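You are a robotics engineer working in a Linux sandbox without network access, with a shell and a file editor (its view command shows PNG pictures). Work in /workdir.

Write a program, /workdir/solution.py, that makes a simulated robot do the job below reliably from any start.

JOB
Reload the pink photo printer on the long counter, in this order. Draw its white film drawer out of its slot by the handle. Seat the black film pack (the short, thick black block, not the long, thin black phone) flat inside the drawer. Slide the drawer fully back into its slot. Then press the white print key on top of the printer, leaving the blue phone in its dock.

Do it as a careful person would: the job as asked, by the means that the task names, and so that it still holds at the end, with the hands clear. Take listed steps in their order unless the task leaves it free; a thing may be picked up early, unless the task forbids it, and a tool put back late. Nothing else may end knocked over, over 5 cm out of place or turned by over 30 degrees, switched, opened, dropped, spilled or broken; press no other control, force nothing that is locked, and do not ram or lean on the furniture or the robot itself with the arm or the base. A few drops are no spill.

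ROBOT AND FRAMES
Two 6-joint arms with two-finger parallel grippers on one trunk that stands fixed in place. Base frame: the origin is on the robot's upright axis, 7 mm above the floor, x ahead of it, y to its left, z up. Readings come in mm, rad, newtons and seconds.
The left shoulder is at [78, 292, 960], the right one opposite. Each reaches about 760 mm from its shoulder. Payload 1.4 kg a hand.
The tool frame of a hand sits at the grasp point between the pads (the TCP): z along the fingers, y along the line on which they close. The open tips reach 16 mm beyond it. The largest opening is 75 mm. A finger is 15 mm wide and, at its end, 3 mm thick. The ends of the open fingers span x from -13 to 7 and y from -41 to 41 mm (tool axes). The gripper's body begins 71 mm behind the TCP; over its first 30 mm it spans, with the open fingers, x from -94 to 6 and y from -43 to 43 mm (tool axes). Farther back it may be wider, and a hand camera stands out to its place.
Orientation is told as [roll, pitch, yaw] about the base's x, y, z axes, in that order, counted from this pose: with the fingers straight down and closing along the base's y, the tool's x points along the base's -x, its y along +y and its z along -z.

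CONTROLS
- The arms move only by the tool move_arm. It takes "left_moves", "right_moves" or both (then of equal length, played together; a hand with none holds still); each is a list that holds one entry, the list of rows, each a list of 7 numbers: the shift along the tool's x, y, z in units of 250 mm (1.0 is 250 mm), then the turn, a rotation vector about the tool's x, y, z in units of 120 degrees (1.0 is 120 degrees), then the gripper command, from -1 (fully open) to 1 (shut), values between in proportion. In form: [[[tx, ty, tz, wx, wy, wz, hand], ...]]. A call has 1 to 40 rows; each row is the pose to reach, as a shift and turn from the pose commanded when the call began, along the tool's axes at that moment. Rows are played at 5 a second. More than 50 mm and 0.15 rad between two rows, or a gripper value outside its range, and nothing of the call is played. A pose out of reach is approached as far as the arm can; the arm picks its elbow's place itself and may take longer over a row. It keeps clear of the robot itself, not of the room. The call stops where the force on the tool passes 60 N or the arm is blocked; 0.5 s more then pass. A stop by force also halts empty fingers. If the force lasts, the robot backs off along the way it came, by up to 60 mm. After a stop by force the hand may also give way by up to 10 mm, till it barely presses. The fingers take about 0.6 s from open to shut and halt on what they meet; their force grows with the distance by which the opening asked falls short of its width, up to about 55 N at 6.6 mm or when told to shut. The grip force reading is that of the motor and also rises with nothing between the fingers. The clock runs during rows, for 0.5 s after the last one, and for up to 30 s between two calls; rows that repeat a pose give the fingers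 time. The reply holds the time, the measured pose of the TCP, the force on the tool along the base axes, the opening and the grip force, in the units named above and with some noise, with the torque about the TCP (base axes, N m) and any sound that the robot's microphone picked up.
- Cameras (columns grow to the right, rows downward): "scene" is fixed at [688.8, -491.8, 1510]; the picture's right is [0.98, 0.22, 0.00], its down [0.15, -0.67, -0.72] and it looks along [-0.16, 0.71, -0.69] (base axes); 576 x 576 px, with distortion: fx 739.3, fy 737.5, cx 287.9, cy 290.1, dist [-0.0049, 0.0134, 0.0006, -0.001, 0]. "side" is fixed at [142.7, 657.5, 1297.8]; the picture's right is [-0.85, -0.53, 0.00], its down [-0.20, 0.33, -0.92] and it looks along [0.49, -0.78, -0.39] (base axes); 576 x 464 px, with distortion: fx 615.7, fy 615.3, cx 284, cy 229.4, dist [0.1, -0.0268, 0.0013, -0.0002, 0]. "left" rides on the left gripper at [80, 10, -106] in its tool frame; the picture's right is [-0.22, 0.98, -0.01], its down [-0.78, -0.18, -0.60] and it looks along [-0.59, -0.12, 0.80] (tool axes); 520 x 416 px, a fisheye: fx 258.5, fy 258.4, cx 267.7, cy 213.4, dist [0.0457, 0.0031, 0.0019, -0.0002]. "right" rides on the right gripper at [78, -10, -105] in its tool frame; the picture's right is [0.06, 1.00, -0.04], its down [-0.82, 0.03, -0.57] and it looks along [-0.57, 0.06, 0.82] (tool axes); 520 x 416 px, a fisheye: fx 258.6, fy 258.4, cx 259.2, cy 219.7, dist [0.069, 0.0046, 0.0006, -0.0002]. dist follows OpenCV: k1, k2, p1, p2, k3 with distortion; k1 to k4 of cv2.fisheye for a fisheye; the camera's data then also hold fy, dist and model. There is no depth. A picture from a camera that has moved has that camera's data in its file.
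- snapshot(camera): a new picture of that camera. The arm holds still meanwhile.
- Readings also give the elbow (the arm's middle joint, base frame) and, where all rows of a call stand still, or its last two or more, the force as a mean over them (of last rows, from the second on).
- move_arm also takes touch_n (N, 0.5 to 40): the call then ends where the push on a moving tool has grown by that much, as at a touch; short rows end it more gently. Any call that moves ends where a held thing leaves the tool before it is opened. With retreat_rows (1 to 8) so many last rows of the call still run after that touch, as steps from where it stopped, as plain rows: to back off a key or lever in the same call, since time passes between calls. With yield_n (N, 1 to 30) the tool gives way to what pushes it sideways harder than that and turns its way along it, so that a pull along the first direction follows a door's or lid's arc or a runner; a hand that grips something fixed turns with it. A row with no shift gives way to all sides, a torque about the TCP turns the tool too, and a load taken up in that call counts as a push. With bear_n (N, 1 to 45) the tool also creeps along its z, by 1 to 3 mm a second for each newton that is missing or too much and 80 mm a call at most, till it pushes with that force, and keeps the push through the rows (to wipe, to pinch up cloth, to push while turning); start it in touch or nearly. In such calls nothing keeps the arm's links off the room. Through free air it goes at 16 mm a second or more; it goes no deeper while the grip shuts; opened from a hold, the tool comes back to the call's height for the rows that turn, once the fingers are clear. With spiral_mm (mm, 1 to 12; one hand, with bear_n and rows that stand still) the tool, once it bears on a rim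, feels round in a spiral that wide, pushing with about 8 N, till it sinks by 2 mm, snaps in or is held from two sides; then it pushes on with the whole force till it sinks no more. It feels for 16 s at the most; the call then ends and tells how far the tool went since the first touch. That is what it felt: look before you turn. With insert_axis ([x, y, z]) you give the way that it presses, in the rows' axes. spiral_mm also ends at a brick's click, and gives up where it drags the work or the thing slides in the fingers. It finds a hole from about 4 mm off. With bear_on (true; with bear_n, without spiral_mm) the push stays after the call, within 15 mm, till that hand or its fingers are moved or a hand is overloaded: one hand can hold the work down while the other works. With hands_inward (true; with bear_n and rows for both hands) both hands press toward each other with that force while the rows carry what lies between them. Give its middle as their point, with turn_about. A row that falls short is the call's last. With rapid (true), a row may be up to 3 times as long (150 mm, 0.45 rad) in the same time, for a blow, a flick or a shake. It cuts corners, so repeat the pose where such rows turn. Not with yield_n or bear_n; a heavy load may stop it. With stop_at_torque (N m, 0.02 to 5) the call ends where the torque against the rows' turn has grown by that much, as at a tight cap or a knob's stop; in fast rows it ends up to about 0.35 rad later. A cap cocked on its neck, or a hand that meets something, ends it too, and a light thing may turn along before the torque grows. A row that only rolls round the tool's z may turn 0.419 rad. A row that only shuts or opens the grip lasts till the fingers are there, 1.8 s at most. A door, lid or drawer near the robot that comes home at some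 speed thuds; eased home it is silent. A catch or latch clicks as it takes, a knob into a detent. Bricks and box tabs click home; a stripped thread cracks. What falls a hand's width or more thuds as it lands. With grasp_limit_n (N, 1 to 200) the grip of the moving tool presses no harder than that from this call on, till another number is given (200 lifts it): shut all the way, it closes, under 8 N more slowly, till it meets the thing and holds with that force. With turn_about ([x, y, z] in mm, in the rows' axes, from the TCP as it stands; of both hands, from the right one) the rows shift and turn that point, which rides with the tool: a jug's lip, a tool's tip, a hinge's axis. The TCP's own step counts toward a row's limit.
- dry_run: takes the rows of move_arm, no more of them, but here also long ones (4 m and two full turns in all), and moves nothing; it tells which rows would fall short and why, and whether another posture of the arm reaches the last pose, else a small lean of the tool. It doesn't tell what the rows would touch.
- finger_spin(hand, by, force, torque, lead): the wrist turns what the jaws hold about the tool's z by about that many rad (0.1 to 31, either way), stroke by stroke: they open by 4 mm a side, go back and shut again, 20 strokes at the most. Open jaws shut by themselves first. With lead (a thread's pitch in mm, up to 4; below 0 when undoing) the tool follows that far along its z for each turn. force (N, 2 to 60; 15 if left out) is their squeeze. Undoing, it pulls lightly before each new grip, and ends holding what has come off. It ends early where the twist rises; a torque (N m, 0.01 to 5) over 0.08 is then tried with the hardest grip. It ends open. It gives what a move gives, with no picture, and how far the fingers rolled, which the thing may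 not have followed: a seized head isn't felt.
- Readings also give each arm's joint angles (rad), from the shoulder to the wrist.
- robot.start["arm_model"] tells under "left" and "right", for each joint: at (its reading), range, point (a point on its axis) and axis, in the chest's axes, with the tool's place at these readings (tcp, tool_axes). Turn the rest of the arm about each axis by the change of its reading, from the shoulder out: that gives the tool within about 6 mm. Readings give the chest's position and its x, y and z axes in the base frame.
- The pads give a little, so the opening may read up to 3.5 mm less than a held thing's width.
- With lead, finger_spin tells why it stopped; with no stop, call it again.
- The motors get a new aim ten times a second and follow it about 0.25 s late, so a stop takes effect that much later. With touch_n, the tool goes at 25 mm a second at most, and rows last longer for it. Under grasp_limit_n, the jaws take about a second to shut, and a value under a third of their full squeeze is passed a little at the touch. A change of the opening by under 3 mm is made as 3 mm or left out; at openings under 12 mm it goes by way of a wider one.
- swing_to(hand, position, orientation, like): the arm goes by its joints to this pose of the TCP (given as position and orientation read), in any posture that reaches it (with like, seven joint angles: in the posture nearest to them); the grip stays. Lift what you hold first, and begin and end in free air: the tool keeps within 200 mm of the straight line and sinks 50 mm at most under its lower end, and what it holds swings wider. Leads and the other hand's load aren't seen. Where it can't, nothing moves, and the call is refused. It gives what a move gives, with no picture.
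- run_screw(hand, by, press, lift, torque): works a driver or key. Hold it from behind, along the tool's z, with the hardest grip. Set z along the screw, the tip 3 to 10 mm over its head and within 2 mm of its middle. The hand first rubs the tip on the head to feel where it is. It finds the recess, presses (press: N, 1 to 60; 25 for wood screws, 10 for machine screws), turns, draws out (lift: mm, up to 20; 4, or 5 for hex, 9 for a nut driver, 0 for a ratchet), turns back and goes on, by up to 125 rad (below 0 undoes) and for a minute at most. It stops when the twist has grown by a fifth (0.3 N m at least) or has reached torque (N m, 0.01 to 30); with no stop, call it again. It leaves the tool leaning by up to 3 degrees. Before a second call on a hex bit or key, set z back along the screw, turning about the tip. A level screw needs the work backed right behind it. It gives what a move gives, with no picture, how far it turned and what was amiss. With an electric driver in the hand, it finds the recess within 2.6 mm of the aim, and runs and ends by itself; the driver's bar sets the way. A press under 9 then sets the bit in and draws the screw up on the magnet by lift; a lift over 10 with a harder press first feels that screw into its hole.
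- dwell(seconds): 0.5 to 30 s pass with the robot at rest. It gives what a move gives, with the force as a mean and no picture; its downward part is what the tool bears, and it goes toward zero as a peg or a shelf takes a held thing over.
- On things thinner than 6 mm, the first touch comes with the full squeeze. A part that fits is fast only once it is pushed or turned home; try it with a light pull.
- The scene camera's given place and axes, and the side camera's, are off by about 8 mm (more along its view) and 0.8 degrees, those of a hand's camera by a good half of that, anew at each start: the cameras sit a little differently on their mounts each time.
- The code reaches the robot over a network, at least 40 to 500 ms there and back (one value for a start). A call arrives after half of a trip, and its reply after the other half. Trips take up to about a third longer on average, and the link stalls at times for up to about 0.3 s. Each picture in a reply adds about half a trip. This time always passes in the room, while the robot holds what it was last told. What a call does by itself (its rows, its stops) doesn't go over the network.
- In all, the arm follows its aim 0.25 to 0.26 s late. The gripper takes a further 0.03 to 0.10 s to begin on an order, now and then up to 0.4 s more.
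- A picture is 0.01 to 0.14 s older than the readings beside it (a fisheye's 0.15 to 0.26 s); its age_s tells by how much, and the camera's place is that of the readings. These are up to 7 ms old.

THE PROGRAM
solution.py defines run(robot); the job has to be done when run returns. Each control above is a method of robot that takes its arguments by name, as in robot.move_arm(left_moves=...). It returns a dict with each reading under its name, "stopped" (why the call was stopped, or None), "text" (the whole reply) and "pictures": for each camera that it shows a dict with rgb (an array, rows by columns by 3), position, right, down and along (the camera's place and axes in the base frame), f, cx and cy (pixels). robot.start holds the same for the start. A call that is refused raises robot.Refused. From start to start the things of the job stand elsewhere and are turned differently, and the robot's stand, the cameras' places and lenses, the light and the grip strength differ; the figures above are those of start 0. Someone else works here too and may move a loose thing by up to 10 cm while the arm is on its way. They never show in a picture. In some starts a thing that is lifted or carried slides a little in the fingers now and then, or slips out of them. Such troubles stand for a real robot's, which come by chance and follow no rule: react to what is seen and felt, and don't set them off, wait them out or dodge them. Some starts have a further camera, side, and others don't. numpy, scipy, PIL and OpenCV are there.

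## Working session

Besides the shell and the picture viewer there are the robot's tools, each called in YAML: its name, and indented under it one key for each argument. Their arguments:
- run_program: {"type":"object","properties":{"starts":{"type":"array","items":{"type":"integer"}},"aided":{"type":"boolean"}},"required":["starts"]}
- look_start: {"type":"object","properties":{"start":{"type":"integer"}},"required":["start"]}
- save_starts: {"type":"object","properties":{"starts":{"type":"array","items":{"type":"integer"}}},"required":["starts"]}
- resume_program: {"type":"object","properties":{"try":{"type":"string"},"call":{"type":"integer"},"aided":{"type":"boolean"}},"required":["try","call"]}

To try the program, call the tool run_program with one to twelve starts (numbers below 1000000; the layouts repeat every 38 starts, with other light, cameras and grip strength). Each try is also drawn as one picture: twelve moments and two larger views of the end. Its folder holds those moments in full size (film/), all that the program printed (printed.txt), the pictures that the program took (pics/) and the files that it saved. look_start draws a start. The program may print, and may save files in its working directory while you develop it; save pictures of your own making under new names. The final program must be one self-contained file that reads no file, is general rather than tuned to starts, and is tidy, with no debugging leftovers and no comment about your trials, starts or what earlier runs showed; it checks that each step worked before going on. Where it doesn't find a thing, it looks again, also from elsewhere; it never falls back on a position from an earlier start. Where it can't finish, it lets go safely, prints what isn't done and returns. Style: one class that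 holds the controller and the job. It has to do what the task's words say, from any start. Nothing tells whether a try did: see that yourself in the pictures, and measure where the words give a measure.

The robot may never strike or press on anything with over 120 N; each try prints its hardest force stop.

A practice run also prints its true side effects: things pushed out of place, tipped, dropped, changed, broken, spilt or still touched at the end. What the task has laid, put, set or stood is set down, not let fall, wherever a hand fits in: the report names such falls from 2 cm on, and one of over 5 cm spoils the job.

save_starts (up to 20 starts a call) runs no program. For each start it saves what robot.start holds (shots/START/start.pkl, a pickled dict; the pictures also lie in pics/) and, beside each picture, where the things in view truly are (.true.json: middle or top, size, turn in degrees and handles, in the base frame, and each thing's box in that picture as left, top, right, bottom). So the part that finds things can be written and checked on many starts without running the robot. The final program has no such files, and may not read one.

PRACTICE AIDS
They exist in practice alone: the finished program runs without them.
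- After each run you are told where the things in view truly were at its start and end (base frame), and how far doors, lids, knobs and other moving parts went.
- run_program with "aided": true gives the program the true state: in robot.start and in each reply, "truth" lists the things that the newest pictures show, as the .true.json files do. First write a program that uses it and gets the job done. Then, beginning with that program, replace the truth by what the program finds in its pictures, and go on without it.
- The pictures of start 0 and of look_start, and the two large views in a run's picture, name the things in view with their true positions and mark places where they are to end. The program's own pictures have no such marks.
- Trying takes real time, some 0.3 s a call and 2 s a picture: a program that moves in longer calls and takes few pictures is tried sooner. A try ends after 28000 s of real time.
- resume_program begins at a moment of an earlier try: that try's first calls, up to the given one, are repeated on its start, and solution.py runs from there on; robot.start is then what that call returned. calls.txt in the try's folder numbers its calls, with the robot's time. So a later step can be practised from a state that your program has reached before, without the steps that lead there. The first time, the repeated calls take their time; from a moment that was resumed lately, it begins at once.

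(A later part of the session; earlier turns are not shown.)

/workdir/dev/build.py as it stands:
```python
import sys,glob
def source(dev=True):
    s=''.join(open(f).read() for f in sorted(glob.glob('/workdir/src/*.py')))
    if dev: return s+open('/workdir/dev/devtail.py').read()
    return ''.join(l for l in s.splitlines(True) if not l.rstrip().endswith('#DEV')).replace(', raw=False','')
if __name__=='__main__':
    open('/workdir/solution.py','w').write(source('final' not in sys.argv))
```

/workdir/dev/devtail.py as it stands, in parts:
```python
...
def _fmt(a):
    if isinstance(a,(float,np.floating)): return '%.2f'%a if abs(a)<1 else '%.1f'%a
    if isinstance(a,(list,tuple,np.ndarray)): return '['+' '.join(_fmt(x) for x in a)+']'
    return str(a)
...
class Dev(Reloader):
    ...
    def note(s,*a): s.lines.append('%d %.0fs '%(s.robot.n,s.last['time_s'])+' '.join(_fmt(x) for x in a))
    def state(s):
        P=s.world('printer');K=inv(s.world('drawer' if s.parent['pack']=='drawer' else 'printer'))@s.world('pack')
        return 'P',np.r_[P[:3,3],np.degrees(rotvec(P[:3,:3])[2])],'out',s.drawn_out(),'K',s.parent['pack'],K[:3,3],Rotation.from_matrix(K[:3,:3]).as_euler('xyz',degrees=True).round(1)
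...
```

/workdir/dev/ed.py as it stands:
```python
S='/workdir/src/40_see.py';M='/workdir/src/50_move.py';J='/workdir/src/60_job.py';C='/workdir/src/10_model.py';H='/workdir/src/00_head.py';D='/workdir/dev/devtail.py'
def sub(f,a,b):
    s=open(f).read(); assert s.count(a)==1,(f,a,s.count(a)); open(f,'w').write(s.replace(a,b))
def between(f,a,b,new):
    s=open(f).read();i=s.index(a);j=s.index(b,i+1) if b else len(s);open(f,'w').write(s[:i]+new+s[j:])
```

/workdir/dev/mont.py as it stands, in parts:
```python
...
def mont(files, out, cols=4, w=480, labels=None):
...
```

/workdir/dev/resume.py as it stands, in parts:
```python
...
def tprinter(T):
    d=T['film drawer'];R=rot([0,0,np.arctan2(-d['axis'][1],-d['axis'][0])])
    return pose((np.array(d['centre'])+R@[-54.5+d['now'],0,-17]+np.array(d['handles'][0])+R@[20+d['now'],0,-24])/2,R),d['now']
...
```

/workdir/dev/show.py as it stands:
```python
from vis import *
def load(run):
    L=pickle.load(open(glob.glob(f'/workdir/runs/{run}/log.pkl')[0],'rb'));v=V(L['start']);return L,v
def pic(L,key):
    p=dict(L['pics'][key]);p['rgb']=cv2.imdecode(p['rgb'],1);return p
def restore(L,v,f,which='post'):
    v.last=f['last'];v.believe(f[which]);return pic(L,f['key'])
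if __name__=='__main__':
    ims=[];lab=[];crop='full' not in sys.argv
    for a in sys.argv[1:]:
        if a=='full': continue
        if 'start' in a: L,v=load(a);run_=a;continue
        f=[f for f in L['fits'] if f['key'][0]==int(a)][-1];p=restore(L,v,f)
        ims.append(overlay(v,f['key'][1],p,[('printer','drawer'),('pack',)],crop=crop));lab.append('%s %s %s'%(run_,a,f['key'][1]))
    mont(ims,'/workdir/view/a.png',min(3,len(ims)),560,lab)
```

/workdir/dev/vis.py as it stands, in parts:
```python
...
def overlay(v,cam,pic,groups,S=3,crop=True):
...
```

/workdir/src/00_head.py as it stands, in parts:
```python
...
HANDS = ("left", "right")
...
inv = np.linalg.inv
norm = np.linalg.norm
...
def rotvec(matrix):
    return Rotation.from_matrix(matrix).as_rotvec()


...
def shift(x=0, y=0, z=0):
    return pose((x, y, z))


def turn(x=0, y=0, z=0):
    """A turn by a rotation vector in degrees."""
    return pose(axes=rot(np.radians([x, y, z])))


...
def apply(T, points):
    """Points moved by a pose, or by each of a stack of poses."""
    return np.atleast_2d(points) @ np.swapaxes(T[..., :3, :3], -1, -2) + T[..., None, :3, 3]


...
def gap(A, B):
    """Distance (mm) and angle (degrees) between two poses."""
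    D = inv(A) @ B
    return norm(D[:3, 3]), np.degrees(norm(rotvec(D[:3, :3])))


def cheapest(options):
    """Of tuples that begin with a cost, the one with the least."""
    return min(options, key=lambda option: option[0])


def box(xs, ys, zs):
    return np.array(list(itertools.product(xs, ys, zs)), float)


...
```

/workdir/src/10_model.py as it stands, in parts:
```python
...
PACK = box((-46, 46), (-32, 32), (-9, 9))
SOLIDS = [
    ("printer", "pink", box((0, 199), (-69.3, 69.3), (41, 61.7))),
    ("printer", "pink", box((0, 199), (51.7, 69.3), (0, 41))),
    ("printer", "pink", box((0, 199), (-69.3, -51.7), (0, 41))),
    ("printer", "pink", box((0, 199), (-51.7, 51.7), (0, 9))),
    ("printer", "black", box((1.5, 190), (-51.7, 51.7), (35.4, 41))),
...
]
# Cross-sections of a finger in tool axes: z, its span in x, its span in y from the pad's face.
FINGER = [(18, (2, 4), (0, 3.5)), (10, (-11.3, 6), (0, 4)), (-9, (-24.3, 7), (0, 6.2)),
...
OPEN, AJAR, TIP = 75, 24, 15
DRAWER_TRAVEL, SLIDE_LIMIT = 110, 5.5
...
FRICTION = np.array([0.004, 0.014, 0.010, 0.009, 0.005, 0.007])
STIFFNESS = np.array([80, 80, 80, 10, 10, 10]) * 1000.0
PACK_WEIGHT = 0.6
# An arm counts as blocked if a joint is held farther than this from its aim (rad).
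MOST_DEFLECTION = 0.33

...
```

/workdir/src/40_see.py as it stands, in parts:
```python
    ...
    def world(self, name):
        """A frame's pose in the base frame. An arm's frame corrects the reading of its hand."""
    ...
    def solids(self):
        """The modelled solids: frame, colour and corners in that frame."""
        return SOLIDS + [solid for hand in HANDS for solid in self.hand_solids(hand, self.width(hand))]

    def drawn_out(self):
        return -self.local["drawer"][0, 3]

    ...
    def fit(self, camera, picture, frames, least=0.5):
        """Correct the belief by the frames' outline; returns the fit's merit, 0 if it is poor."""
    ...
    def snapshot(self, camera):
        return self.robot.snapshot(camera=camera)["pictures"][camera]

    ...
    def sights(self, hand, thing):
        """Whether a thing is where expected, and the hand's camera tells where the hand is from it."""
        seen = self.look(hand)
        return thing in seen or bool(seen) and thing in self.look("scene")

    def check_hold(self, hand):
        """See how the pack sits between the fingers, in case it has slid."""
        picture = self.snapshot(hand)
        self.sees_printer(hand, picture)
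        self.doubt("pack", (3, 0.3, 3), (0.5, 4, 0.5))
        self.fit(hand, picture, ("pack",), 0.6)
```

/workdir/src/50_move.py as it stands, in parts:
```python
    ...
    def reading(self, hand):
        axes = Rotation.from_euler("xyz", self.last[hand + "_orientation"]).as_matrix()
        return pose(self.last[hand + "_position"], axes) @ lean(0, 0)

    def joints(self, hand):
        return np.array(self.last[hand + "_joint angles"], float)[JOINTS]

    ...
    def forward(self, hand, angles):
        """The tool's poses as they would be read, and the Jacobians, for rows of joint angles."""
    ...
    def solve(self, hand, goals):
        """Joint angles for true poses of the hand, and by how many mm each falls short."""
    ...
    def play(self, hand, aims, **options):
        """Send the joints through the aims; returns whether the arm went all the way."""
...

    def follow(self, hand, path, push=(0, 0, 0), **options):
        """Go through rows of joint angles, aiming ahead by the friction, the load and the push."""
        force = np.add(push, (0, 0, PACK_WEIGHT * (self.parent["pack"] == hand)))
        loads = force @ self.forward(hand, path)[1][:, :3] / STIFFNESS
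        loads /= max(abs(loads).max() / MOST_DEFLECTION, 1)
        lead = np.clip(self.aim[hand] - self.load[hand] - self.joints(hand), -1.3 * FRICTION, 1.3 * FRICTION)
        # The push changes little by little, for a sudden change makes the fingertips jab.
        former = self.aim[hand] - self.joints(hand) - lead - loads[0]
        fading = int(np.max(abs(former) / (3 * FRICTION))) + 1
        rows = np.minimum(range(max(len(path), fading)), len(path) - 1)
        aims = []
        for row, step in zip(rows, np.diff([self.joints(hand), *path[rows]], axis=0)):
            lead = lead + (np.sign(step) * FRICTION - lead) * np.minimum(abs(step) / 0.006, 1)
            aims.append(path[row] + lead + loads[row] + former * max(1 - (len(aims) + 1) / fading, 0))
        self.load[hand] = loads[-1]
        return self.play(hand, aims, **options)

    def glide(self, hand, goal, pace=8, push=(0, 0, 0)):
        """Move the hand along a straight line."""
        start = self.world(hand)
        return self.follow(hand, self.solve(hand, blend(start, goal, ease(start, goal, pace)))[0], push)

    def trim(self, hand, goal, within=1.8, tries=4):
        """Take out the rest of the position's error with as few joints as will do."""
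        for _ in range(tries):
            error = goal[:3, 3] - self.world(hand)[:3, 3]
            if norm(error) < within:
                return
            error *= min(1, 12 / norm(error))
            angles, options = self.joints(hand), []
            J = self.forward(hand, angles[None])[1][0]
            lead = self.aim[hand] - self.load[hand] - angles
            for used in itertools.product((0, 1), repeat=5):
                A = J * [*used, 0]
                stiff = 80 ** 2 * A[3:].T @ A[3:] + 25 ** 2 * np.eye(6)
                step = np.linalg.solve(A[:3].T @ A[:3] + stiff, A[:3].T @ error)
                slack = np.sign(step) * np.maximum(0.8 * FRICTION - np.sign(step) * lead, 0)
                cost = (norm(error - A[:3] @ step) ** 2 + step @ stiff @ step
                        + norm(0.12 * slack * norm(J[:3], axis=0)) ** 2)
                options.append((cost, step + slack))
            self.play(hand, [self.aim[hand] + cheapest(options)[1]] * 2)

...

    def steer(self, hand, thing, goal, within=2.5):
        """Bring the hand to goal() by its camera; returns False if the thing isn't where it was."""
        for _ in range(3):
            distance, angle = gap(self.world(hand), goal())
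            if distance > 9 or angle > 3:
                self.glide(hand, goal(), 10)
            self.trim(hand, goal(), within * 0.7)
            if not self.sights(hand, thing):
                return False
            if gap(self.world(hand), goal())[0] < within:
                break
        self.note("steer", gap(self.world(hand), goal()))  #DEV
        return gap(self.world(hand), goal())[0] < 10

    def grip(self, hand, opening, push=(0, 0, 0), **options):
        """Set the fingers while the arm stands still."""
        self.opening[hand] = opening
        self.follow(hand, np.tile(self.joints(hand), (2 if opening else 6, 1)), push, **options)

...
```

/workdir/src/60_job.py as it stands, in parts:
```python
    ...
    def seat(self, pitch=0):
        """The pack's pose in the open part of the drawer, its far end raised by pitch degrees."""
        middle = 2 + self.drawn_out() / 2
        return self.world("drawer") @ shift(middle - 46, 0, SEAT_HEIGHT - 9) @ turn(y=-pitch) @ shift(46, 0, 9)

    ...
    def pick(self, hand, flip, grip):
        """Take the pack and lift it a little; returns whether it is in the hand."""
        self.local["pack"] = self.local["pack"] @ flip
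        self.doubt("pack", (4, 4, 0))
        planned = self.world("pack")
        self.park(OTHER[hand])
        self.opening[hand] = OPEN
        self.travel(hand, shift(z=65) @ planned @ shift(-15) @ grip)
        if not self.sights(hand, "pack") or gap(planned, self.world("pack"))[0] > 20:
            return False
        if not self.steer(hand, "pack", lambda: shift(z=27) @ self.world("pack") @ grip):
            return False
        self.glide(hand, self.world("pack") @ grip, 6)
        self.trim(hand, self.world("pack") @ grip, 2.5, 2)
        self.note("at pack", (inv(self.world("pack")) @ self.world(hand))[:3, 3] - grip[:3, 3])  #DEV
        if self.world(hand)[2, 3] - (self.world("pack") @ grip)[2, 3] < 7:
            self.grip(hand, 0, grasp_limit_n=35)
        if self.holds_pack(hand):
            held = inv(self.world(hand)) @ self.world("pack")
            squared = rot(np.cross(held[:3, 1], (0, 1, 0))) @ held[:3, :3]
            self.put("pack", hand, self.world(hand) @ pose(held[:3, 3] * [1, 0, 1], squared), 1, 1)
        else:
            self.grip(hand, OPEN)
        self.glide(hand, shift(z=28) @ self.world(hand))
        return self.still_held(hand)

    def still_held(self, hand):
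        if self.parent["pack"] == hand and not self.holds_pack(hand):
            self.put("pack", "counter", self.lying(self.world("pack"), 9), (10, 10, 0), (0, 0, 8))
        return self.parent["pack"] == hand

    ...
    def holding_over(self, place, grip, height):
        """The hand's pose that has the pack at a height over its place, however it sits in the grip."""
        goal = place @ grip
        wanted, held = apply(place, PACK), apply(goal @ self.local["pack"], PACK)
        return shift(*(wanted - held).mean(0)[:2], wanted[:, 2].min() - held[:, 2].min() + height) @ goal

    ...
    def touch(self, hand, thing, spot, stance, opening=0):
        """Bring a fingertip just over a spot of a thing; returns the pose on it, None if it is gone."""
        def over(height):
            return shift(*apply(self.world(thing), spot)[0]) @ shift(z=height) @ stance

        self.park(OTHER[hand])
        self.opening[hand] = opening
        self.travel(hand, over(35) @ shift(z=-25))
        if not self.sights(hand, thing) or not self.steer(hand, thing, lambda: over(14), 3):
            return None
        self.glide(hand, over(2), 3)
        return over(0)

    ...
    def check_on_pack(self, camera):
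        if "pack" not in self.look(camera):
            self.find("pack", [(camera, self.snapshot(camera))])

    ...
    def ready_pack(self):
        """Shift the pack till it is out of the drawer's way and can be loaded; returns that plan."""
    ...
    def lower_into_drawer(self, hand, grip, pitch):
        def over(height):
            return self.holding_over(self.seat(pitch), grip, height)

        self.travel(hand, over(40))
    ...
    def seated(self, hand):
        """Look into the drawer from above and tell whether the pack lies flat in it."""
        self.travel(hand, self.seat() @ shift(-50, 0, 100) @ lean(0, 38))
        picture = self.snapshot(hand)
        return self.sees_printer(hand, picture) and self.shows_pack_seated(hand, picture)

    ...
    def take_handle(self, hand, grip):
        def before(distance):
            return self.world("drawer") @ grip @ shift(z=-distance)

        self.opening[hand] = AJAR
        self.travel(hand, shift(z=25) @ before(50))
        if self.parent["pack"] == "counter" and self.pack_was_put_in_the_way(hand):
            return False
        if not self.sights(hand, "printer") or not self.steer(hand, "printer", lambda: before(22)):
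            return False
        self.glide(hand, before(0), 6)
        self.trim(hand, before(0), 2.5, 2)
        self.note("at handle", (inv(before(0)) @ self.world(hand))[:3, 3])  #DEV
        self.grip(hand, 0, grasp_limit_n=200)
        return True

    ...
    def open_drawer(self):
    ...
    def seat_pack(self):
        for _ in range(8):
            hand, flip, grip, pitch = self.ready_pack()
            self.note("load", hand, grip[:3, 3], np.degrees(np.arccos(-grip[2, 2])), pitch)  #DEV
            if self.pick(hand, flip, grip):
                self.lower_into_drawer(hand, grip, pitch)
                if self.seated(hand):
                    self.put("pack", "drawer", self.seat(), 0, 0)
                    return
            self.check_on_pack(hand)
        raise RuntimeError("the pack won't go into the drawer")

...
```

resume_program:
  try: "028_start42"
  call: 75
  aided: true

```text
start 42: the program ran to its end; ended at 156 s after 16 calls; force stops 0; side effects: film pack is still touched; picture: runs/029_start42/film.png
truly, at the start (base frame, mm): film drawer middle [794.0, 38.0, 822.0], slid to 0.0 (shut 0.0, open 110.0); film pack middle [562.0, -169.0, 814.0], turned -12.0 degrees; photo printer print key middle [773.0, -9.0, 868.0], slid to -0.0 (shut 0.0, open 3.0)
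truly, at the end (base frame, mm): film drawer middle [685.0, 35.0, 822.0], slid to 110.0 (shut 0.0, open 110.0); film pack middle [687.0, 32.0, 855.0], turned -87.0 degrees; film drawer top [688.0, 35.0, 818.0], turned -88.0 degrees; photo printer print key middle [773.0, -8.0, 868.0], slid to -0.0 (shut 0.0, open 3.0); mobile phone middle [851.0, 64.0, 871.0], turned 92.0 degrees; photo printer middle [843.0, 3.0, 838.0], turned -88.0 degrees; mobile phone middle [614.0, -383.0, 809.0], turned 85.0 degrees; second counter top drawer middle [696.0, -207.0, 613.0], slid to 42.9 (shut 0.0, open 448.0); charging pad middle [876.0, 310.0, 812.0], turned -79.0 degrees; photo printer cord middle [1029.0, 20.0, 831.0]; card pouch middle [605.0, -559.0, 805.0], turned 134.0 degrees; ballpoint pen middle [615.0, -189.0, 567.0], turned 179.0 degrees; ballpoint pen middle [616.0, -222.0, 567.0], turned -175.0 degrees; ballpoint pen middle [618.0, -255.0, 567.0], turned -174.0 degrees; trip form middle [585.0, 448.0, 805.0], its own corners [[650.0, 559.0, 805.0], [503.0, 546.0, 805.0], [521.0, 337.0, 805.0], [668.0, 350.0, 805.0]], 100% lying open; card pouch middle [622.0, -672.0, 805.0], turned 77.0 degrees
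truly, parts that move: film drawer slides from 0 (shut) to 110 (open) mm: 0 at the start, 0 to 110 on the way, 110 at the end; photo printer print key slides from 0 (shut) to 3 (open) mm: -0 at the start, -0 to -0 on the way, -0 at the end; second counter top drawer slides from 0 (shut) to 448 (open) mm: 42.9 at the start, 42.9 to 42.9 on the way, 42.9 at the end; printer bed slides from -50 (shut) to 65 (open) mm: 0 at the start, 0 to 0 on the way, 0 at the end
go -14
daim [   0  -60  137 -103    3   -1] dq [ -4 -29 133 -94  -1   1] lead [  5 -29  25 -17   2  -3] el 0.47 [ 0.5  1.8 -5.1]
daim [  3 -10   4   0   3   0] dq [  5 -30  44 -25   1   2] lead [  3 -10 -15   8   5  -5] el 0.51 [-0.6 -0.7  1.1]
go 0
daim [  -2   72 -145  108    1   -5] dq [   2   71 -196  130    2   -5] lead [ -1  -8  36 -15   3  -5] el 0.31 [-0.6 -1.2 -1.5]
daim [-4 -6  2  0  0  0] dq [ -5   6 -21  15   0  -2] lead [  0 -20  59 -30   3  -3] el 0.29 [0.4 1.6 1.3]
daim [ 6  0  5 -5  2  0] dq [  3  35 -45  30   0   2] lead [  3 -55 109 -65   5  -5] el 0.25 [-2.   1.  -7.7]
daim [  0 -11   0  -5   0   0] dq [-1 -4  9 -5  0 -4] lead [  4 -62 100 -65   5  -1] el 0.26 [-2.2  1.7 -8.8]
daim [  1 -12   0  -6   0   0] dq [  0 -17  24 -23   0   0] lead [  5 -57  76 -48   5  -1] el 0.28 [ 0.1  0.5 -2.6]
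daim [ 1 -5  2  0  0  0] dq [  1 -32  19 -23   0   0] lead [  4 -31  59 -25   5  -1] el 0.30 [ 3.2 -2.2 13. ]
daim [ 0  0 32 -8  2  0] dq [  0 -29 136 -57   0  -1] lead [  4  -2 -45  24   8   0] el 0.44 [ -3.4   1.1 -12.8]
daim [  0   0 -34  15   3   0] dq [  2  -7 -68  33   4   0] lead [  2   5 -11   7   6   0] el 0.37 [ 0.2 -1.6 13. ]
daim [ -7  25   0 -18   0   0] dq [ -3  33 -42   3   0   0] lead [ -2  -3  31 -15   6   0] el 0.33 [ 4.3 -0.7  8.1]
go -14
daim [  0 -53 135 -81 -13  11] dq [  -4  -44  189 -104   -6   10] lead [  2 -11 -24   9  -1   1] el 0.52 [-1.2  2.8 -9. ]
daim [  4  -5 -18  10   0   0] dq [  4 -14 -51  17   0   0] lead [ 2 -2  9  1 -1  1] el 0.46 [ 3.9 -1.7 17.7]
daim [  1   0  35 -25   0   0] dq [  0   7  37 -14   0   0] lead [  4  -9   7 -10  -1   1] el 0.50 [ 0.4 -0.1  1. ]
```

```bash
cd /workdir/dev && cat > x1.py <<'E'
def trim2(self, hand, goal, mode, within=1.7, tries=4):
    out=[]
    for _ in range(tries+1):
        error = goal[:3, 3] - self.world(hand)[:3, 3];out.append(norm(error))
        if norm(error) < within or _==tries: break
        error *= min(1, 12 / norm(error))
        angles, options = self.joints(hand), []
        J = self.forward(hand, angles[None])[1][0]
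        lead = self.aim[hand] - self.load[hand] - angles
        if mode:
            B=J*np.repeat([1,150],3)[:,None]*FRICTION;N=B.T@B
            prior=self.pl*(mode==2)
            lead=FRICTION*np.clip(prior+np.linalg.solve(N+(1,1.5)[mode-1]**2*np.eye(6),N@(lead/FRICTION-prior)),-1.2,1.2)
        for used in itertools.product((0, 1), repeat=5):
            A = J * [*used, 0]
            stiff = 80 ** 2 * A[3:].T @ A[3:] + 25 ** 2 * np.eye(6)
            step = np.linalg.solve(A[:3].T @ A[:3] + stiff, A[:3].T @ error)
            slack = np.sign(step) * np.maximum(0.8 * FRICTION - np.sign(step) * lead, 0)
            cost = (norm(error - A[:3] @ step) ** 2 + step @ stiff @ step
                    + norm(0.12 * slack * norm(J[:3], axis=0)) ** 2)
            options.append((cost, step + slack))
        s=cheapest(options)[1]
        self.play(hand, [self.aim[hand] + s] * 2)
        dq=self.joints(hand)-angles
        self.pl=np.where(abs(dq)>.0035,np.sign(dq),np.clip((lead+s-dq)/FRICTION,-1,1))
    return out
def test(d):
    h='left';G0=d.world(h)@turn(y=0)
    G0=shift(-30,0,25)@G0
    for mode in (0,1,2):
        rng=np.random.default_rng(1);print('mode',mode)
        for k in range(14):
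            G=shift(rng.uniform(0,14),rng.uniform(-4,4),(-8,6)[k%2])@G0
            q=d.joints(h);d.glide(h,G,10);d.pl=np.clip((d.joints(h)-q)/.006,-1,1);el=d.solve(h,[G])[0][0][2]
            print('%.2f:'%el,' '.join('%.0f'%e for e in trim2(d,h,G,mode)),end=' | ')
        print()
E
python3 resume.py 028_start42 75 x1.py
```

```text
(no output)
```

resume_program:
  try: "028_start42"
  call: 75

```text
start 42: the program ran to its end; ended at 339 s after 139 calls; force stops 0; side effects: film pack is still touched; picture: runs/030_start42/film.png
truly, at the start (base frame, mm): film drawer middle [794.0, 38.0, 822.0], slid to 0.0 (shut 0.0, open 110.0); film pack middle [562.0, -169.0, 814.0], turned -12.0 degrees; photo printer print key middle [773.0, -9.0, 868.0], slid to -0.0 (shut 0.0, open 3.0)
truly, at the end (base frame, mm): film drawer middle [685.0, 35.0, 822.0], slid to 110.0 (shut 0.0, open 110.0); film pack middle [663.0, 26.0, 898.0], turned -87.0 degrees; film drawer top [688.0, 35.0, 818.0], turned -88.0 degrees; photo printer print key middle [773.0, -8.0, 868.0], slid to -0.0 (shut 0.0, open 3.0); mobile phone middle [851.0, 64.0, 871.0], turned 92.0 degrees; photo printer middle [843.0, 3.0, 838.0], turned -88.0 degrees; mobile phone middle [614.0, -383.0, 809.0], turned 85.0 degrees; card pouch middle [605.0, -559.0, 805.0], turned 134.0 degrees; second counter top drawer middle [696.0, -207.0, 613.0], slid to 42.9 (shut 0.0, open 448.0); charging pad middle [876.0, 310.0, 812.0], turned -79.0 degrees; photo printer cord middle [1029.0, 20.0, 831.0]; ballpoint pen middle [615.0, -189.0, 567.0], turned 179.0 degrees; ballpoint pen middle [616.0, -222.0, 567.0], turned -175.0 degrees; card pouch middle [622.0, -672.0, 805.0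], turned 77.0 degrees; trip form middle [585.0, 448.0, 805.0], its own corners [[650.0, 559.0, 805.0], [503.0, 546.0, 805.0], [521.0, 337.0, 805.0], [668.0, 350.0, 805.0]], 100% lying open; ballpoint pen middle [618.0, -255.0, 567.0], turned -174.0 degrees
truly, parts that move: film drawer slides from 0 (shut) to 110 (open) mm: 0 at the start, 0 to 110 on the way, 110 at the end; photo printer print key slides from 0 (shut) to 3 (open) mm: -0 at the start, -0 to -0 on the way, -0 at the end; second counter top drawer slides from 0 (shut) to 448 (open) mm: 42.9 at the start, 42.9 to 42.9 on the way, 42.9 at the end
mode 0
0.76: 3 5 5 1 | 0.77: 3 3 1 | 0.76: 4 6 4 4 6 | 0.59: 2 1 | 0.69: 4 4 9 1 | 0.62: 3 1 | 0.78: 10 2 0 | 0.71: 1 | 0.79: 5 3 3 4 2 | 0.71: 6 6 3 3 3 | 0.67: 4 3 2 2 | 0.71: 6 1 | 0.66: 3 1 | 0.65: 2 2 | 
mode 1
0.76: 6 1 | 0.77: 3 8 5 5 3 | 0.76: 1 | 0.59: 2 5 7 2 3 | 0.69: 3 7 2 2 | 0.62: 2 6 1 | 0.78: 5 1 | 0.71: 6 6 2 1 | 0.79: 3 1 | 0.71: 1 | 0.67: 3 3 1 | 0.71: 8 2 12 2 2 | 0.66: 3 7 6 8 8 | 0.65: 10 9 6 3 6 | 
mode 2
0.76: 1 | 0.77: 2 5 3 2 1 | 0.76: 5 2 | 0.59: 2 1 | 0.69: 9 9 1 | 0.62: 3 2 2 | 0.78: 10 5 1 | 0.71: 5 2 0 | 0.79: 3 3 2 2 2 | 0.71: 2 3 1 | 0.67: 5 5 1 | 0.71: 6 3 1 | 0.66: 5 8 3 3 2 | 0.65: 11 13 6 4 6 |
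```

```bash
cd /workdir/dev && cp x1.py x_trim.py && cat > x1.py <<'E'
def test(d):
    h='left';np.set_printoptions(precision=3)
    G=shift(-20,0,25)@d.world(h);d.glide(h,G,10)
    def play(s,n=2):
        q0=d.joints(h);p0=d.reading(h);d.play(h,[d.aim[h]+np.array(s)/1000]*n)
        print('daim',s[1:4],'dq',(1000*(d.joints(h)-q0)).round().astype(int)[1:4],'lead',(1000*(d.aim[h]-d.load[h]-d.joints(h))).round().astype(int)[1:4],(d.reading(h)-p0)[:3,3].round(1))
    print(d.joints(h))
    for k in range(3): play([0]*6)
    for j in (1,2,3):
        for sg in (1,-1):
            for k in range(6 if j<3 else 4): s=[0]*6;s[j]=8*sg;play(s)
E
python3 resume.py 028_start42 75 x1.py
```

```text
(no output)
```

resume_program:
  try: "028_start42"
  call: 75

```text
start 42: the program ran to its end; ended at 188 s after 38 calls; force stops 0; side effects: film pack is still touched; picture: runs/031_start42/film.png
truly, at the start (base frame, mm): film drawer middle [794.0, 38.0, 822.0], slid to 0.0 (shut 0.0, open 110.0); film pack middle [562.0, -169.0, 814.0], turned -12.0 degrees; photo printer print key middle [773.0, -9.0, 868.0], slid to -0.0 (shut 0.0, open 3.0)
truly, at the end (base frame, mm): film drawer middle [685.0, 35.0, 822.0], slid to 110.0 (shut 0.0, open 110.0); film pack middle [664.0, 30.0, 891.0], turned -87.0 degrees; film drawer top [688.0, 35.0, 818.0], turned -88.0 degrees; photo printer print key middle [773.0, -8.0, 868.0], slid to -0.0 (shut 0.0, open 3.0); mobile phone middle [851.0, 64.0, 871.0], turned 92.0 degrees; photo printer middle [843.0, 3.0, 838.0], turned -88.0 degrees; mobile phone middle [614.0, -383.0, 809.0], turned 85.0 degrees; card pouch middle [605.0, -559.0, 805.0], turned 134.0 degrees; charging pad middle [876.0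, 310.0, 812.0], turned -79.0 degrees; second counter top drawer middle [696.0, -207.0, 613.0], slid to 42.9 (shut 0.0, open 448.0); photo printer cord middle [1029.0, 20.0, 831.0]; ballpoint pen middle [615.0, -189.0, 567.0], turned 179.0 degrees; ballpoint pen middle [616.0, -222.0, 567.0], turned -175.0 degrees; trip form middle [585.0, 448.0, 805.0], its own corners [[650.0, 559.0, 805.0], [503.0, 546.0, 805.0], [521.0, 337.0, 805.0], [668.0, 350.0, 805.0]], 100% lying open; card pouch middle [622.0, -672.0, 805.0], turned 77.0 degrees; ballpoint pen middle [618.0, -255.0, 567.0], turned -174.0 degrees
truly, parts that move: film drawer slides from 0 (shut) to 110 (open) mm: 0 at the start, 0 to 110 on the way, 110 at the end; photo printer print key slides from 0 (shut) to 3 (open) mm: -0 at the start, -0 to -0 on the way, -0 at the end; second counter top drawer slides from 0 (shut) to 448 (open) mm: 42.9 at the start, 42.9 to 42.9 on the way, 42.9 at the end
[0.515 1.096 0.651 0.586 1.981 0.468]
daim [0, 0, 0] dq [0 0 0] lead [-14  16  -4] [0. 0. 0.]
daim [0, 0, 0] dq [0 0 0] lead [-14  16  -4] [0. 0. 0.]
daim [0, 0, 0] dq [0 0 0] lead [-14  16  -4] [0. 0. 0.]
daim [8, 0, 0] dq [0 0 7] lead [ -6  16 -11] [-0.5  1.1 -0.4]
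daim [8, 0, 0] dq [ 0  7 -5] lead [ 2  9 -6] [ 0.1  0.1 -2.2]
daim [8, 0, 0] dq [ 4 12 -7] lead [ 6 -3  1] [-1.4  0.5 -5.7]
daim [8, 0, 0] dq [1 0 0] lead [13 -3  1] [ 0.  -0.4 -0.7]
daim [8, 0, 0] dq [ 13 -14   7] lead [ 8 11 -6] [ 0.4  0.6 -3.3]
daim [8, 0, 0] dq [ 0 16 -9] lead [16 -5  3] [-1.   0.7 -5.7]
daim [-8, 0, 0] dq [  8 -21   9] lead [ 0 16 -6] [ 1.3 -1.   1.5]
daim [-8, 0, 0] dq [ 0 10 -9] lead [-8  6  3] [ 0.1  0.6 -2.1]
daim [-8, 0, 0] dq [ -1 -12  14] lead [-15  18 -11] [-0.3  0.   4.3]
daim [-8, 0, 0] dq [-11  21 -15] lead [-12  -3   4] [ 0.2  0.6 -0.5]
daim [-8, 0, 0] dq [-3  2  3] lead [-17  -5   1] [-0.7  0.2  1.6]
daim [-8, 0, 0] dq [-13   5  -2] lead [-12 -10   3] [ 0.  -0.2  6.2]
daim [0, 8, 0] dq [-14  26 -12] lead [  2 -28  15] [-1.4  0.7  0. ]
daim [0, 8, 0] dq [ 0 -5  5] lead [  2 -15  10] [0.1 0.5 0.9]
daim [0, 8, 0] dq [0 4 2] lead [  2 -11   8] [-1.1  0.  -2. ]
daim [0, 8, 0] dq [0 7 4] lead [  2 -10   4] [-2.1  0.5 -3. ]
daim [0, 8, 0] dq [0 3 1] lead [ 2 -5  3] [-0.9  0.5 -1.9]
daim [0, 8, 0] dq [ 0 12 -5] lead [ 2 -9  8] [-0.8  0.7 -3.6]
daim [0, -8, 0] dq [  0 -12   5] lead [ 2 -5  3] [ 0.9 -0.5  4.1]
daim [0, -8, 0] dq [ 0 -9  4] lead [ 2 -4 -1] [ 1.1 -0.3  3.8]
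daim [0, -8, 0] dq [  0  11 -16] lead [  2 -23  15] [ 0.8 -0.8 -2.3]
daim [0, -8, 0] dq [-1 -5  4] lead [  3 -26  11] [ 0.3 -0.5  2.1]
daim [0, -8, 0] dq [ 0 -7  1] lead [  3 -27  10] [ 0.9 -0.4  2.7]
daim [0, -8, 0] dq [ -2   1 -12] lead [  5 -36  22] [ 1.9 -1.3  2.2]
daim [0, 0, 8] dq [ 0 -5  9] lead [  5 -31  21] [-0.6  0.2  1.3]
daim [0, 0, 8] dq [-4  4 10] lead [  9 -35  19] [-2.9  1.3 -2.1]
daim [0, 0, 8] dq [2 0 0] lead [  7 -35  27] [0.2 0.1 0.3]
daim [0, 0, 8] dq [ -2 -13  23] lead [  9 -22  12] [-1.8  0.8  1.8]
daim [0, 0, -8] dq [  0  -3 -10] lead [  9 -19  14] [ 2.5 -1.1  2.8]
daim [0, 0, -8] dq [0 0 0] lead [  9 -19   6] [ 0.1  0.4 -0.1]
daim [0, 0, -8] dq [ 0  0 -7] lead [  9 -19   5] [ 1.  -1.1  1.2]
daim [0, 0, -8] dq [  0   2 -11] lead [  9 -21   8] [2.  0.4 0.7]
```

```bash
cd /workdir/dev && python3 - <<'E'
from ed import *
sub(M,'''    def trim(self, hand, goal, within=1.8, tries=4):
        """Take out the rest of the position's error with as few joints as will do."""
        for _ in range(tries):
            error = goal[:3, 3] - self.world(hand)[:3, 3]
            if norm(error) < within:
''','''    def trim(self, hand, goal, within=2.5, tries=2):
        """Take out the rest of the position's error with as few joints as will do."""
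        for _ in range(tries):
            error = (goal - self.world(hand))[:3, 3]
            if norm(error / within) < 1:
''')
sub(M,'''            lead = self.aim[hand] - self.load[hand] - angles
            for used''','''            for used''')
sub(M,"np.sign(step) * lead, 0)\n                cost","np.sign(step) * self.lead(hand), 0)\n                cost")
sub(M,'''            angles, options = self.joints(hand), []
            J = self.forward(hand, angles[None])[1][0]
''','''            J, options = self.forward(hand, self.joints(hand)[None])[1][0], []
''')
sub(M,'''        lead = np.clip(self.aim[hand] - self.load[hand] - self.joints(hand), -1.3 * FRICTION, 1.3 * FRICTION)
''','''        lead = self.lead(hand)
''')
sub(M,'''    def follow(self, hand, path''','''    def lead(self, hand):
        """How far each joint's aim is ahead of it against its friction."""
        return np.clip(self.aim[hand] - self.load[hand] - self.joints(hand), -1.3 * FRICTION, 1.3 * FRICTION)

    def follow(self, hand, path''')
between(M,"    def steer(","    def grip(",'''    def steer(self, hand, thing, goal):
        """Bring the hand to goal() by its camera; returns False if the thing isn't where it was."""
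        for _ in range(3):
            distance, angle = gap(self.world(hand), goal())
            if distance > 9 or angle > 2.5:
                self.glide(hand, goal(), 10)
            self.trim(hand, goal(), 0.7 * NEAR_ENOUGH, 3)
            if not self.sights(hand, thing):
                return False
            miss = norm((goal() - self.world(hand))[:3, 3] / NEAR_ENOUGH)
            if miss < 1:
                break
        self.note("steer", [miss * 2.5, 0], (goal() - self.world(hand))[:3, 3])  #DEV
        return miss < 4

''')
sub(C,"PACK_WEIGHT = 0.6\n","PACK_WEIGHT = 0.6\nNEAR_ENOUGH = np.array([2.5, 2.5, 6])\n")
sub(J,"self.trim(hand, self.world(\"pack\") @ grip, 2.5, 2)","self.trim(hand, self.world(\"pack\") @ grip)")
sub(J,"self.trim(hand, before(0), 2.5, 2)","self.trim(hand, before(0))")
sub(J,"lambda: over(14), 3)","lambda: over(14))")
sub(J,'''            return self.holding_over(self.seat(pitch), grip, height)
''','''            # Tilting the pack while it is high keeps the arm from stretching out fully.
            return self.holding_over(self.seat(pitch + max(height - 10, 0) / 4), grip, height)
''')
E
python3 build.py; grep -n "slid\|slip" ../runs/009_start5/notes.txt | head -3; awk '/ load /{f=1} f' ../runs/009_start5/notes.txt | awk '/grip .* 0 w 6[0-9]/{f=1} f' | head -24 | cut -c1-170;  awk '/ load /{f=1} f' ../runs/009_start3/notes.txt | awk '/grip .* 0 w 6[0-9]/{f=1} f' | head -8 | cut -c1-250
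```

```text
43 72s     grip right 0 w 63.4 moved [0.80 -1.1 0.50]
44 73s     glide right [504.9 -139.3 843.9] err [0.90 0.50 1.4] 0.29 q 2.1 w 63.4
44 73s travel right [616.2 -7.2 870.9] [-24 -4 -2]
46 78s     glide right [628.2 -7.2 866.9] err [0.05 -1.3 0.10] 0.26 q 0.75 w 63.4
47 78s   fit right printer OK 0.83 134 P [698.2 -11.9 798.9 -3.5] out 110.5 arm [-7.9 -0.33 -0.51]
47 78s   fit right pack OK 0.82 71 K right [-57.7 5.9 59.6] [-0.10 -0.50 0.10]
48 80s     trim 1 err [0.26 -0.38 0.95] 0.84
49 80s   fit right printer OK 0.84 133 P [698.2 -12.0 798.9 -3.5] out 110.5 arm [-7.9 -0.11 -0.57]
49 80s   fit right pack OK 0.89 72 K right [-52.2 -0.35 61.4] [-0.20 -1.1 -0.50]
49 80s steer [1.5 1.2]
50 82s     glide right [629.7 -7.8 849.3] err [0.31 -1.4 -3.5] 0.38 q 0.75 w 63.4
54 87s     trim 4 err [0.81 -0.34 3.5] 0.39
55 87s   fit right printer OK 0.84 172 P [698.2 -12.0 798.9 -3.5] out 110.5 arm [-8.1 0.09 -0.82]
55 87s   fit right pack OK 0.75 74 K right [-53.0 -0.20 44.1] [-0.10 1.4 -0.00]
55 87s steer [0.68 1.4]
56 88s     glide right [629.8 -7.7 840.1] err [-1.7 -0.41 -2.0] 0.39 q 0.82 w 63.4
58 91s     trim 2 err [-0.63 -0.21 -0.96] 0.31
59 91s   fit right printer OK 0.77 256 P [698.0 -11.6 798.9 -3.5] out 110.5 arm [-6.6 -2.4 -1.5]
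60 93s     trim 1 err [-0.94 -0.92 -0.52] 0.60
61 93s   fit right printer OK 0.87 253 P [698.1 -11.4 798.9 -3.4] out 110.6 arm [-6.6 -2.7 -1.4]
61 93s   fit right pack OK 0.98 55 K right [-54.2 -1.6 32.3] [-0.50 1.1 -0.30]
61 93s steer [1.8 1.2]
62 95s     glide right [629.6 -7.1 829.0] err [0.02 -0.33 2.1] 0.15 q 0.89 w 63.4
63 96s     grip right 72 w 72.5 moved [-0.10 -0.80 -0.40]
53 90s     grip left 0 w 63.4 moved [0.70 -0.60 0.70]
54 90s !! move_arm stopped in row 5 (left hand): the held thing left the tool; the commanded pose is now the measured one [stopped in row 5 (left hand): the held thing left the tool; the commanded pose is now the measured one]
55 93s     glide left [529.3 -54.1 853.4] err [0.30 -1.3 2.2] 0.26 q 0.89 w 12.4
56 93s   fit left printer OK 0.82 197 P [702.2 72.3 806.6 2.1] out 109.1 arm [0.59 6.4 -0.01]
56 93s   fit left pack OK 0.80 92 K counter [-165.5 -119.2 9.0] [-0.00 -0.00 0.40]
56 93s ready 0.71 0.71 False
56 93s load left [-15.0 0.00 10.4] 38.0 4
56 93s travel left [511.5 -54.7 891.1] [13]
```

```bash
cd /workdir/dev && cat > tslide.py <<'E'
from show import *
for r in sorted(glob.glob('../runs/*/log.pkl')):
    run=r.split('/')[-2]
    if run[:3] not in sys.argv[1:]: continue
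    L=pickle.load(open(r,'rb'));o=[]
    for f in L['fits']:
        if f['frames'][0]=='pack' and f['prior'][0]['pack'] in HANDS:
            D=inv(f['prior'][1]['pack'])@f['post'][1]['pack'];o.append('%d m%.2f %s %s'%(f['key'][0],f['merit'],D[:3,3].round(1),np.degrees(rotvec(D[:3,:3])).round(0)))
    print(run,' | '.join(o))
E
python3 tslide.py 010 014 026 027 028
```

```text
010_start10 33 m0.00 [-0.  0. -0.] [ 0. -0.  0.]
010_start11 31 m0.98 [ 0.7 -0.2 -0.3] [0. 3. 0.]
010_start12 14 m0.76 [0.4 0.2 1. ] [0. 0. 0.] | 44 m0.71 [-0.3  0.2  0.8] [-0.  0.  0.]
010_start13 43 m0.81 [-0.6  0.3 -0.9] [0. 4. 0.]
010_start4 16 m0.90 [-0.3 -0.2  0.7] [0. 0. 0.] | 47 m0.81 [ 0.7 -0.4  0.9] [-0. -0. -0.]
010_start7 35 m0.70 [-0.6  0.1  0.3] [-0.  1. -0.]
010_start8 38 m0.93 [ 1.9 -0.2  0.4] [-1.  2.  0.]
010_start9 20 m0.98 [ 0.3  0.1 -0.1] [-0.  1. -0.] | 51 m0.85 [-1.  -0.4  0.4] [-1.  0. -1.]
014_start13 77 m0.73 [ 0.2  0.2 -2.8] [0. 4. 0.] | 93 m0.80 [-0.  -0.4  0.4] [-0.  0. -0.]
014_start4 18 m0.92 [ 0.1 -0.3  0.2] [-0.  0.  1.] | 61 m0.85 [ 0.2 -0.3  0.6] [-0.  0. -0.]
014_start8 76 m0.80 [ 0.  -0.1  0.2] [-0.  0.  0.] | 94 m0.69 [ 2.  -0.2  0. ] [0. 0. 0.]
026_start13 95 m0.88 [-1.3 -0.1 -0.5] [-0. -0. -0.]
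026_start14 52 m0.69 [ 0.5 -0.3  0.6] [-0.  0.  0.]
026_start15 54 m0.86 [-0.7  0.   0.6] [0. 0. 0.]
026_start8 104 m0.81 [ 2.2 -0.2  0.4] [ 0.  0. -0.]
027_start0 21 m0.00 [0. 0. 0.] [-0. -0. -0.] | 75 m0.73 [-0.9  0.1 -0.2] [-0.  0. -0.]
027_start16 32 m0.66 [ 1.9  0.3 -0.3] [-0.  0.  0.] | 85 m0.85 [-1.2  0.  -4.2] [-1.  6.  0.]
027_start17 
027_start18 26 m0.77 [ 0.5 -0.3 -0.6] [0. 1. 0.] | 73 m0.89 [ 0.3 -0.   0.1] [0. 0. 0.]
027_start19 18 m0.76 [-0.4 -0.2 -0.4] [-0.  0. -0.] | 68 m0.72 [ 0.2  0.1 -0.8] [1. 2. 0.]
027_start5 22 m0.65 [ 1.5 -0.3  1.5] [-0. -2.  0.] | 68 m0.93 [-1.  -0.1 -0.4] [0. 1. 0.]
028_start17 66 m0.00 [ 0. -0.  0.] [-0. -0.  0.]
028_start39 15 m0.78 [-0.5 -0.5  0.8] [-1. -1. -1.] | 61 m0.92 [0.3 0.1 0.3] [0. 0. 0.]
028_start40 24 m0.83 [ 0.4  0.1 -0.2] [-0.  1. -0.] | 69 m0.70 [-0.2 -0.1  0.2] [0. 0. 0.]
028_start41 18 m0.00 [0. 0. 0.] [0. 0. 0.] | 69 m0.72 [-0.1  0.   0.7] [ 0.  1. -0.]
028_start42 16 m0.84 [-0.  -0.   0.9] [0. 0. 0.] | 64 m0.85 [-0.  -0.   0.6] [ 0.  0. -0.]
028_start43 18 m0.84 [0.4 0.2 0.5] [ 0.  0. -0.] | 67 m0.71 [-0.1  0.   1.1] [-0. -0.  0.]
028_start44 21 m0.63 [0.1 0.4 0.2] [-0.  0. -0.] | 66 m0.94 [-0.1  0.2  0.4] [ 1. -0. -0.]
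028_start55 56 m0.91 [-1.4 -0.2 -1.7] [-0. -1.  0.]
```

```bash
cd /workdir/dev && python3 - <<'E'
from show import *
ims=[];lab=[]
for run,n in (('010_start10',33),('027_start0',21),('028_start17',66),('028_start41',18),('027_start16',85),('028_start44',21)):
    L,v=load(run)
    f=[f for f in L['fits'] if f['key'][0]==n and f['frames'][0]=='pack'][0];p=restore(L,v,f,'prior');v.insearch=True;m=v.fit(f['key'][1],p,('pack',),.05)
    D=inv(f['prior'][1]['pack'])@v.local['pack']
    im=overlay(v,f['key'][1],p,[('pack',)],S=5,crop=True);ims.append(cv2.convertScaleAbs(im,alpha=1.5));lab.append(run[4:]+' %.2f'%m+str(D[:3,3].round())+str(np.degrees(rotvec(D[:3,:3])).round()))
mont(ims,'/workdir/view/a.png',3,480,lab)
E
```

```text
(no output)
```

View /workdir/view/a.png

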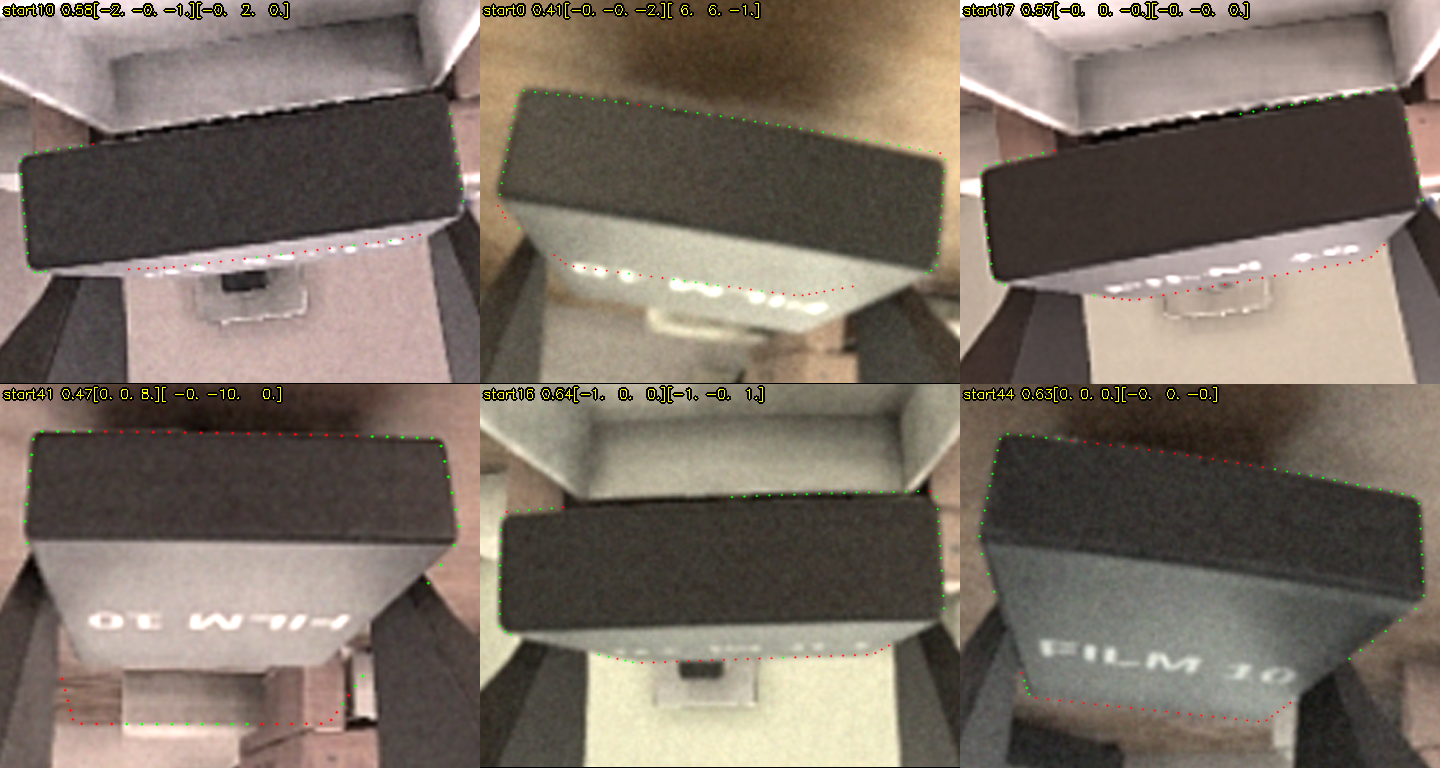

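```bash
cd /workdir/dev && cat > thold.py <<'E'
from show import *
from multiprocessing import Pool
HELD=[("pack","black",box((-46,-45),(-32,32),(-9,9))),("pack","grey",box((-45,46),(-32,32),(-9,9)))]
def one(run):
    L,v=load(run);res=[];rng=np.random.default_rng(0);v.insearch=True
    for f in L['fits']:
        if f['frames'][0]=='pack' and f['prior'][0]['pack'] in HANDS:
            h=f['key'][1];row=[]
            offs=[np.eye(4)]+[shift(rng.uniform(-6,6),0,rng.uniform(-6,6))@turn(y=rng.uniform(-8,8)) for _ in range(3)]
            for mode in (0,1):
                SOLIDS[18:]=HELD if mode else [("pack","black",PACK)]
                for O in offs:
                    p=restore(L,v,f,'prior');v.local['pack']=O@v.local['pack'];m=v.fit(h,p,('pack',),.05)
                    D=inv(f['prior'][1]['pack'])@v.local['pack'];row.append([m,*D[:3,3],np.degrees(rotvec(D[:3,:3]))[1]])
            res.append(row)
    return res
if __name__=='__main__':
    runs=[r.split('/')[-2] for r in sorted(glob.glob('../runs/*/log.pkl')) if r.split('/')[-2][:3] in ('010','026','027','028')]
    R=np.array(sum(Pool(2).map(one,runs,1),[]));np.set_printoptions(precision=2);print(R.shape)
    for name,sl in (('old',[0]),('old off',[1,2,3]),('new',[4]),('new off',[5,6,7])):
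        X=R[:,sl].reshape(-1,5);print(name,'merit',np.percentile(X[:,0],[0,5,20,50]),*[k+str(np.percentile(abs(X[:,i]),[50,90,100])) for k,i in (('x',1),('z',3),('ry',4))])
E
python3 thold.py
```

```text
(39, 8, 5)
old merit [0.41 0.56 0.69 0.78] x[0.46 1.48 2.26] z[0.59 2.39 8.93] ry[ 0.44  4.21 10.24]
old off merit [0.27 0.52 0.67 0.8 ] x[0.53 1.8  3.05] z[0.73 4.2  8.11] ry[ 0.89  5.21 10.38]
new merit [0.47 0.52 0.71 0.88] x[0.51 1.74 2.37] z[0.63 1.49 3.78] ry[0.35 1.13 2.49]
new off merit [0.42 0.49 0.69 0.87] x[ 0.56  1.73 10.04] z[0.71 2.62 6.82] ry[ 0.77  2.58 12.12]
```

```bash
cd /workdir/dev && python3 - <<'E'
from ed import *
sub(C,'''# Cross-sections of a finger''','''# To the hand that holds it, the pack shows one black end; its top mirrors the light wall.
HELD_PACK = [("pack", "black", box((-46, -45), (-32, 32), (-9, 9))),
             ("pack", "grey", box((-45, 46), (-32, 32), (-9, 9)))]
# Cross-sections of a finger''')
sub(S,'''        return SOLIDS + [solid for hand''','''        things = SOLIDS[:-1] + HELD_PACK if self.parent["pack"] in HANDS else SOLIDS
        return things + [solid for hand''')
sub(S,'''        self.fit(hand, picture, ("pack",), 0.6)''','''        self.fit(hand, picture, ("pack",), 0.55)''')
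sub(J,'''        for _ in range(8):
            hand, flip, grip, pitch = self.ready_pack()
''','''        for _ in range(8):
            if self.drawn_out() < DRAWER_TRAVEL - 7:
                self.open_drawer()
            hand, flip, grip, pitch = self.ready_pack()
''')
E
cat > x_drop.py <<'E'
def tk(d):
    P,o=tprinter(d.T);t=d.T['film pack'];return 'TRUE out %.0f pack'%o,_fmt(apply(inv(P@shift(-o)),t['centre'])[0]),t.get('yaw')
def test(d):
    h=d.parent['pack'];grip=inv(d.local['pack'])
    G=d.holding_over(d.seat(4)@OFF,grip,HEIGHT)
    d.glide(h,G,6);d.opening[h]=OPEN;d.grip(h,OPEN);d.still_held(h)
    ok=d.seated(h);print('seated',ok,*tk(d))
    if not ok:
        d.check_on_pack(h);print(*[_fmt(x) for x in d.state()])
        try: d.seat_pack()
        except RuntimeError as e: print(e)
        d.snapshot('scene');print(*tk(d))
E
mk(){ (cat x_drop.py; echo "OFF=$3;HEIGHT=$4") > x1.py; python3 resume.py $1 $2 x1.py; }; declare -f mk > mk.sh
grep -A3 -E " load " ../runs/028_start39/notes.txt | head -2;  grep -E "fit left pack.*K left" ../runs/028_start39/notes.txt; mk 028_start39 61 "shift(-16)" 34
```

```text
50 70s load left [-15.0 0.00 10.7] 34.0 4
50 70s travel left [501.3 -24.8 888.6] [-12 6]
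15 29s   fit left pack OK 0.78 79 K left [-173.8 -134.4 35.8] [-1.6 -2.4 -25.8]
61 88s   fit left pack OK 0.92 76 K left [-53.3 -3.1 66.0] [-0.00 -4.0 0.90]
```

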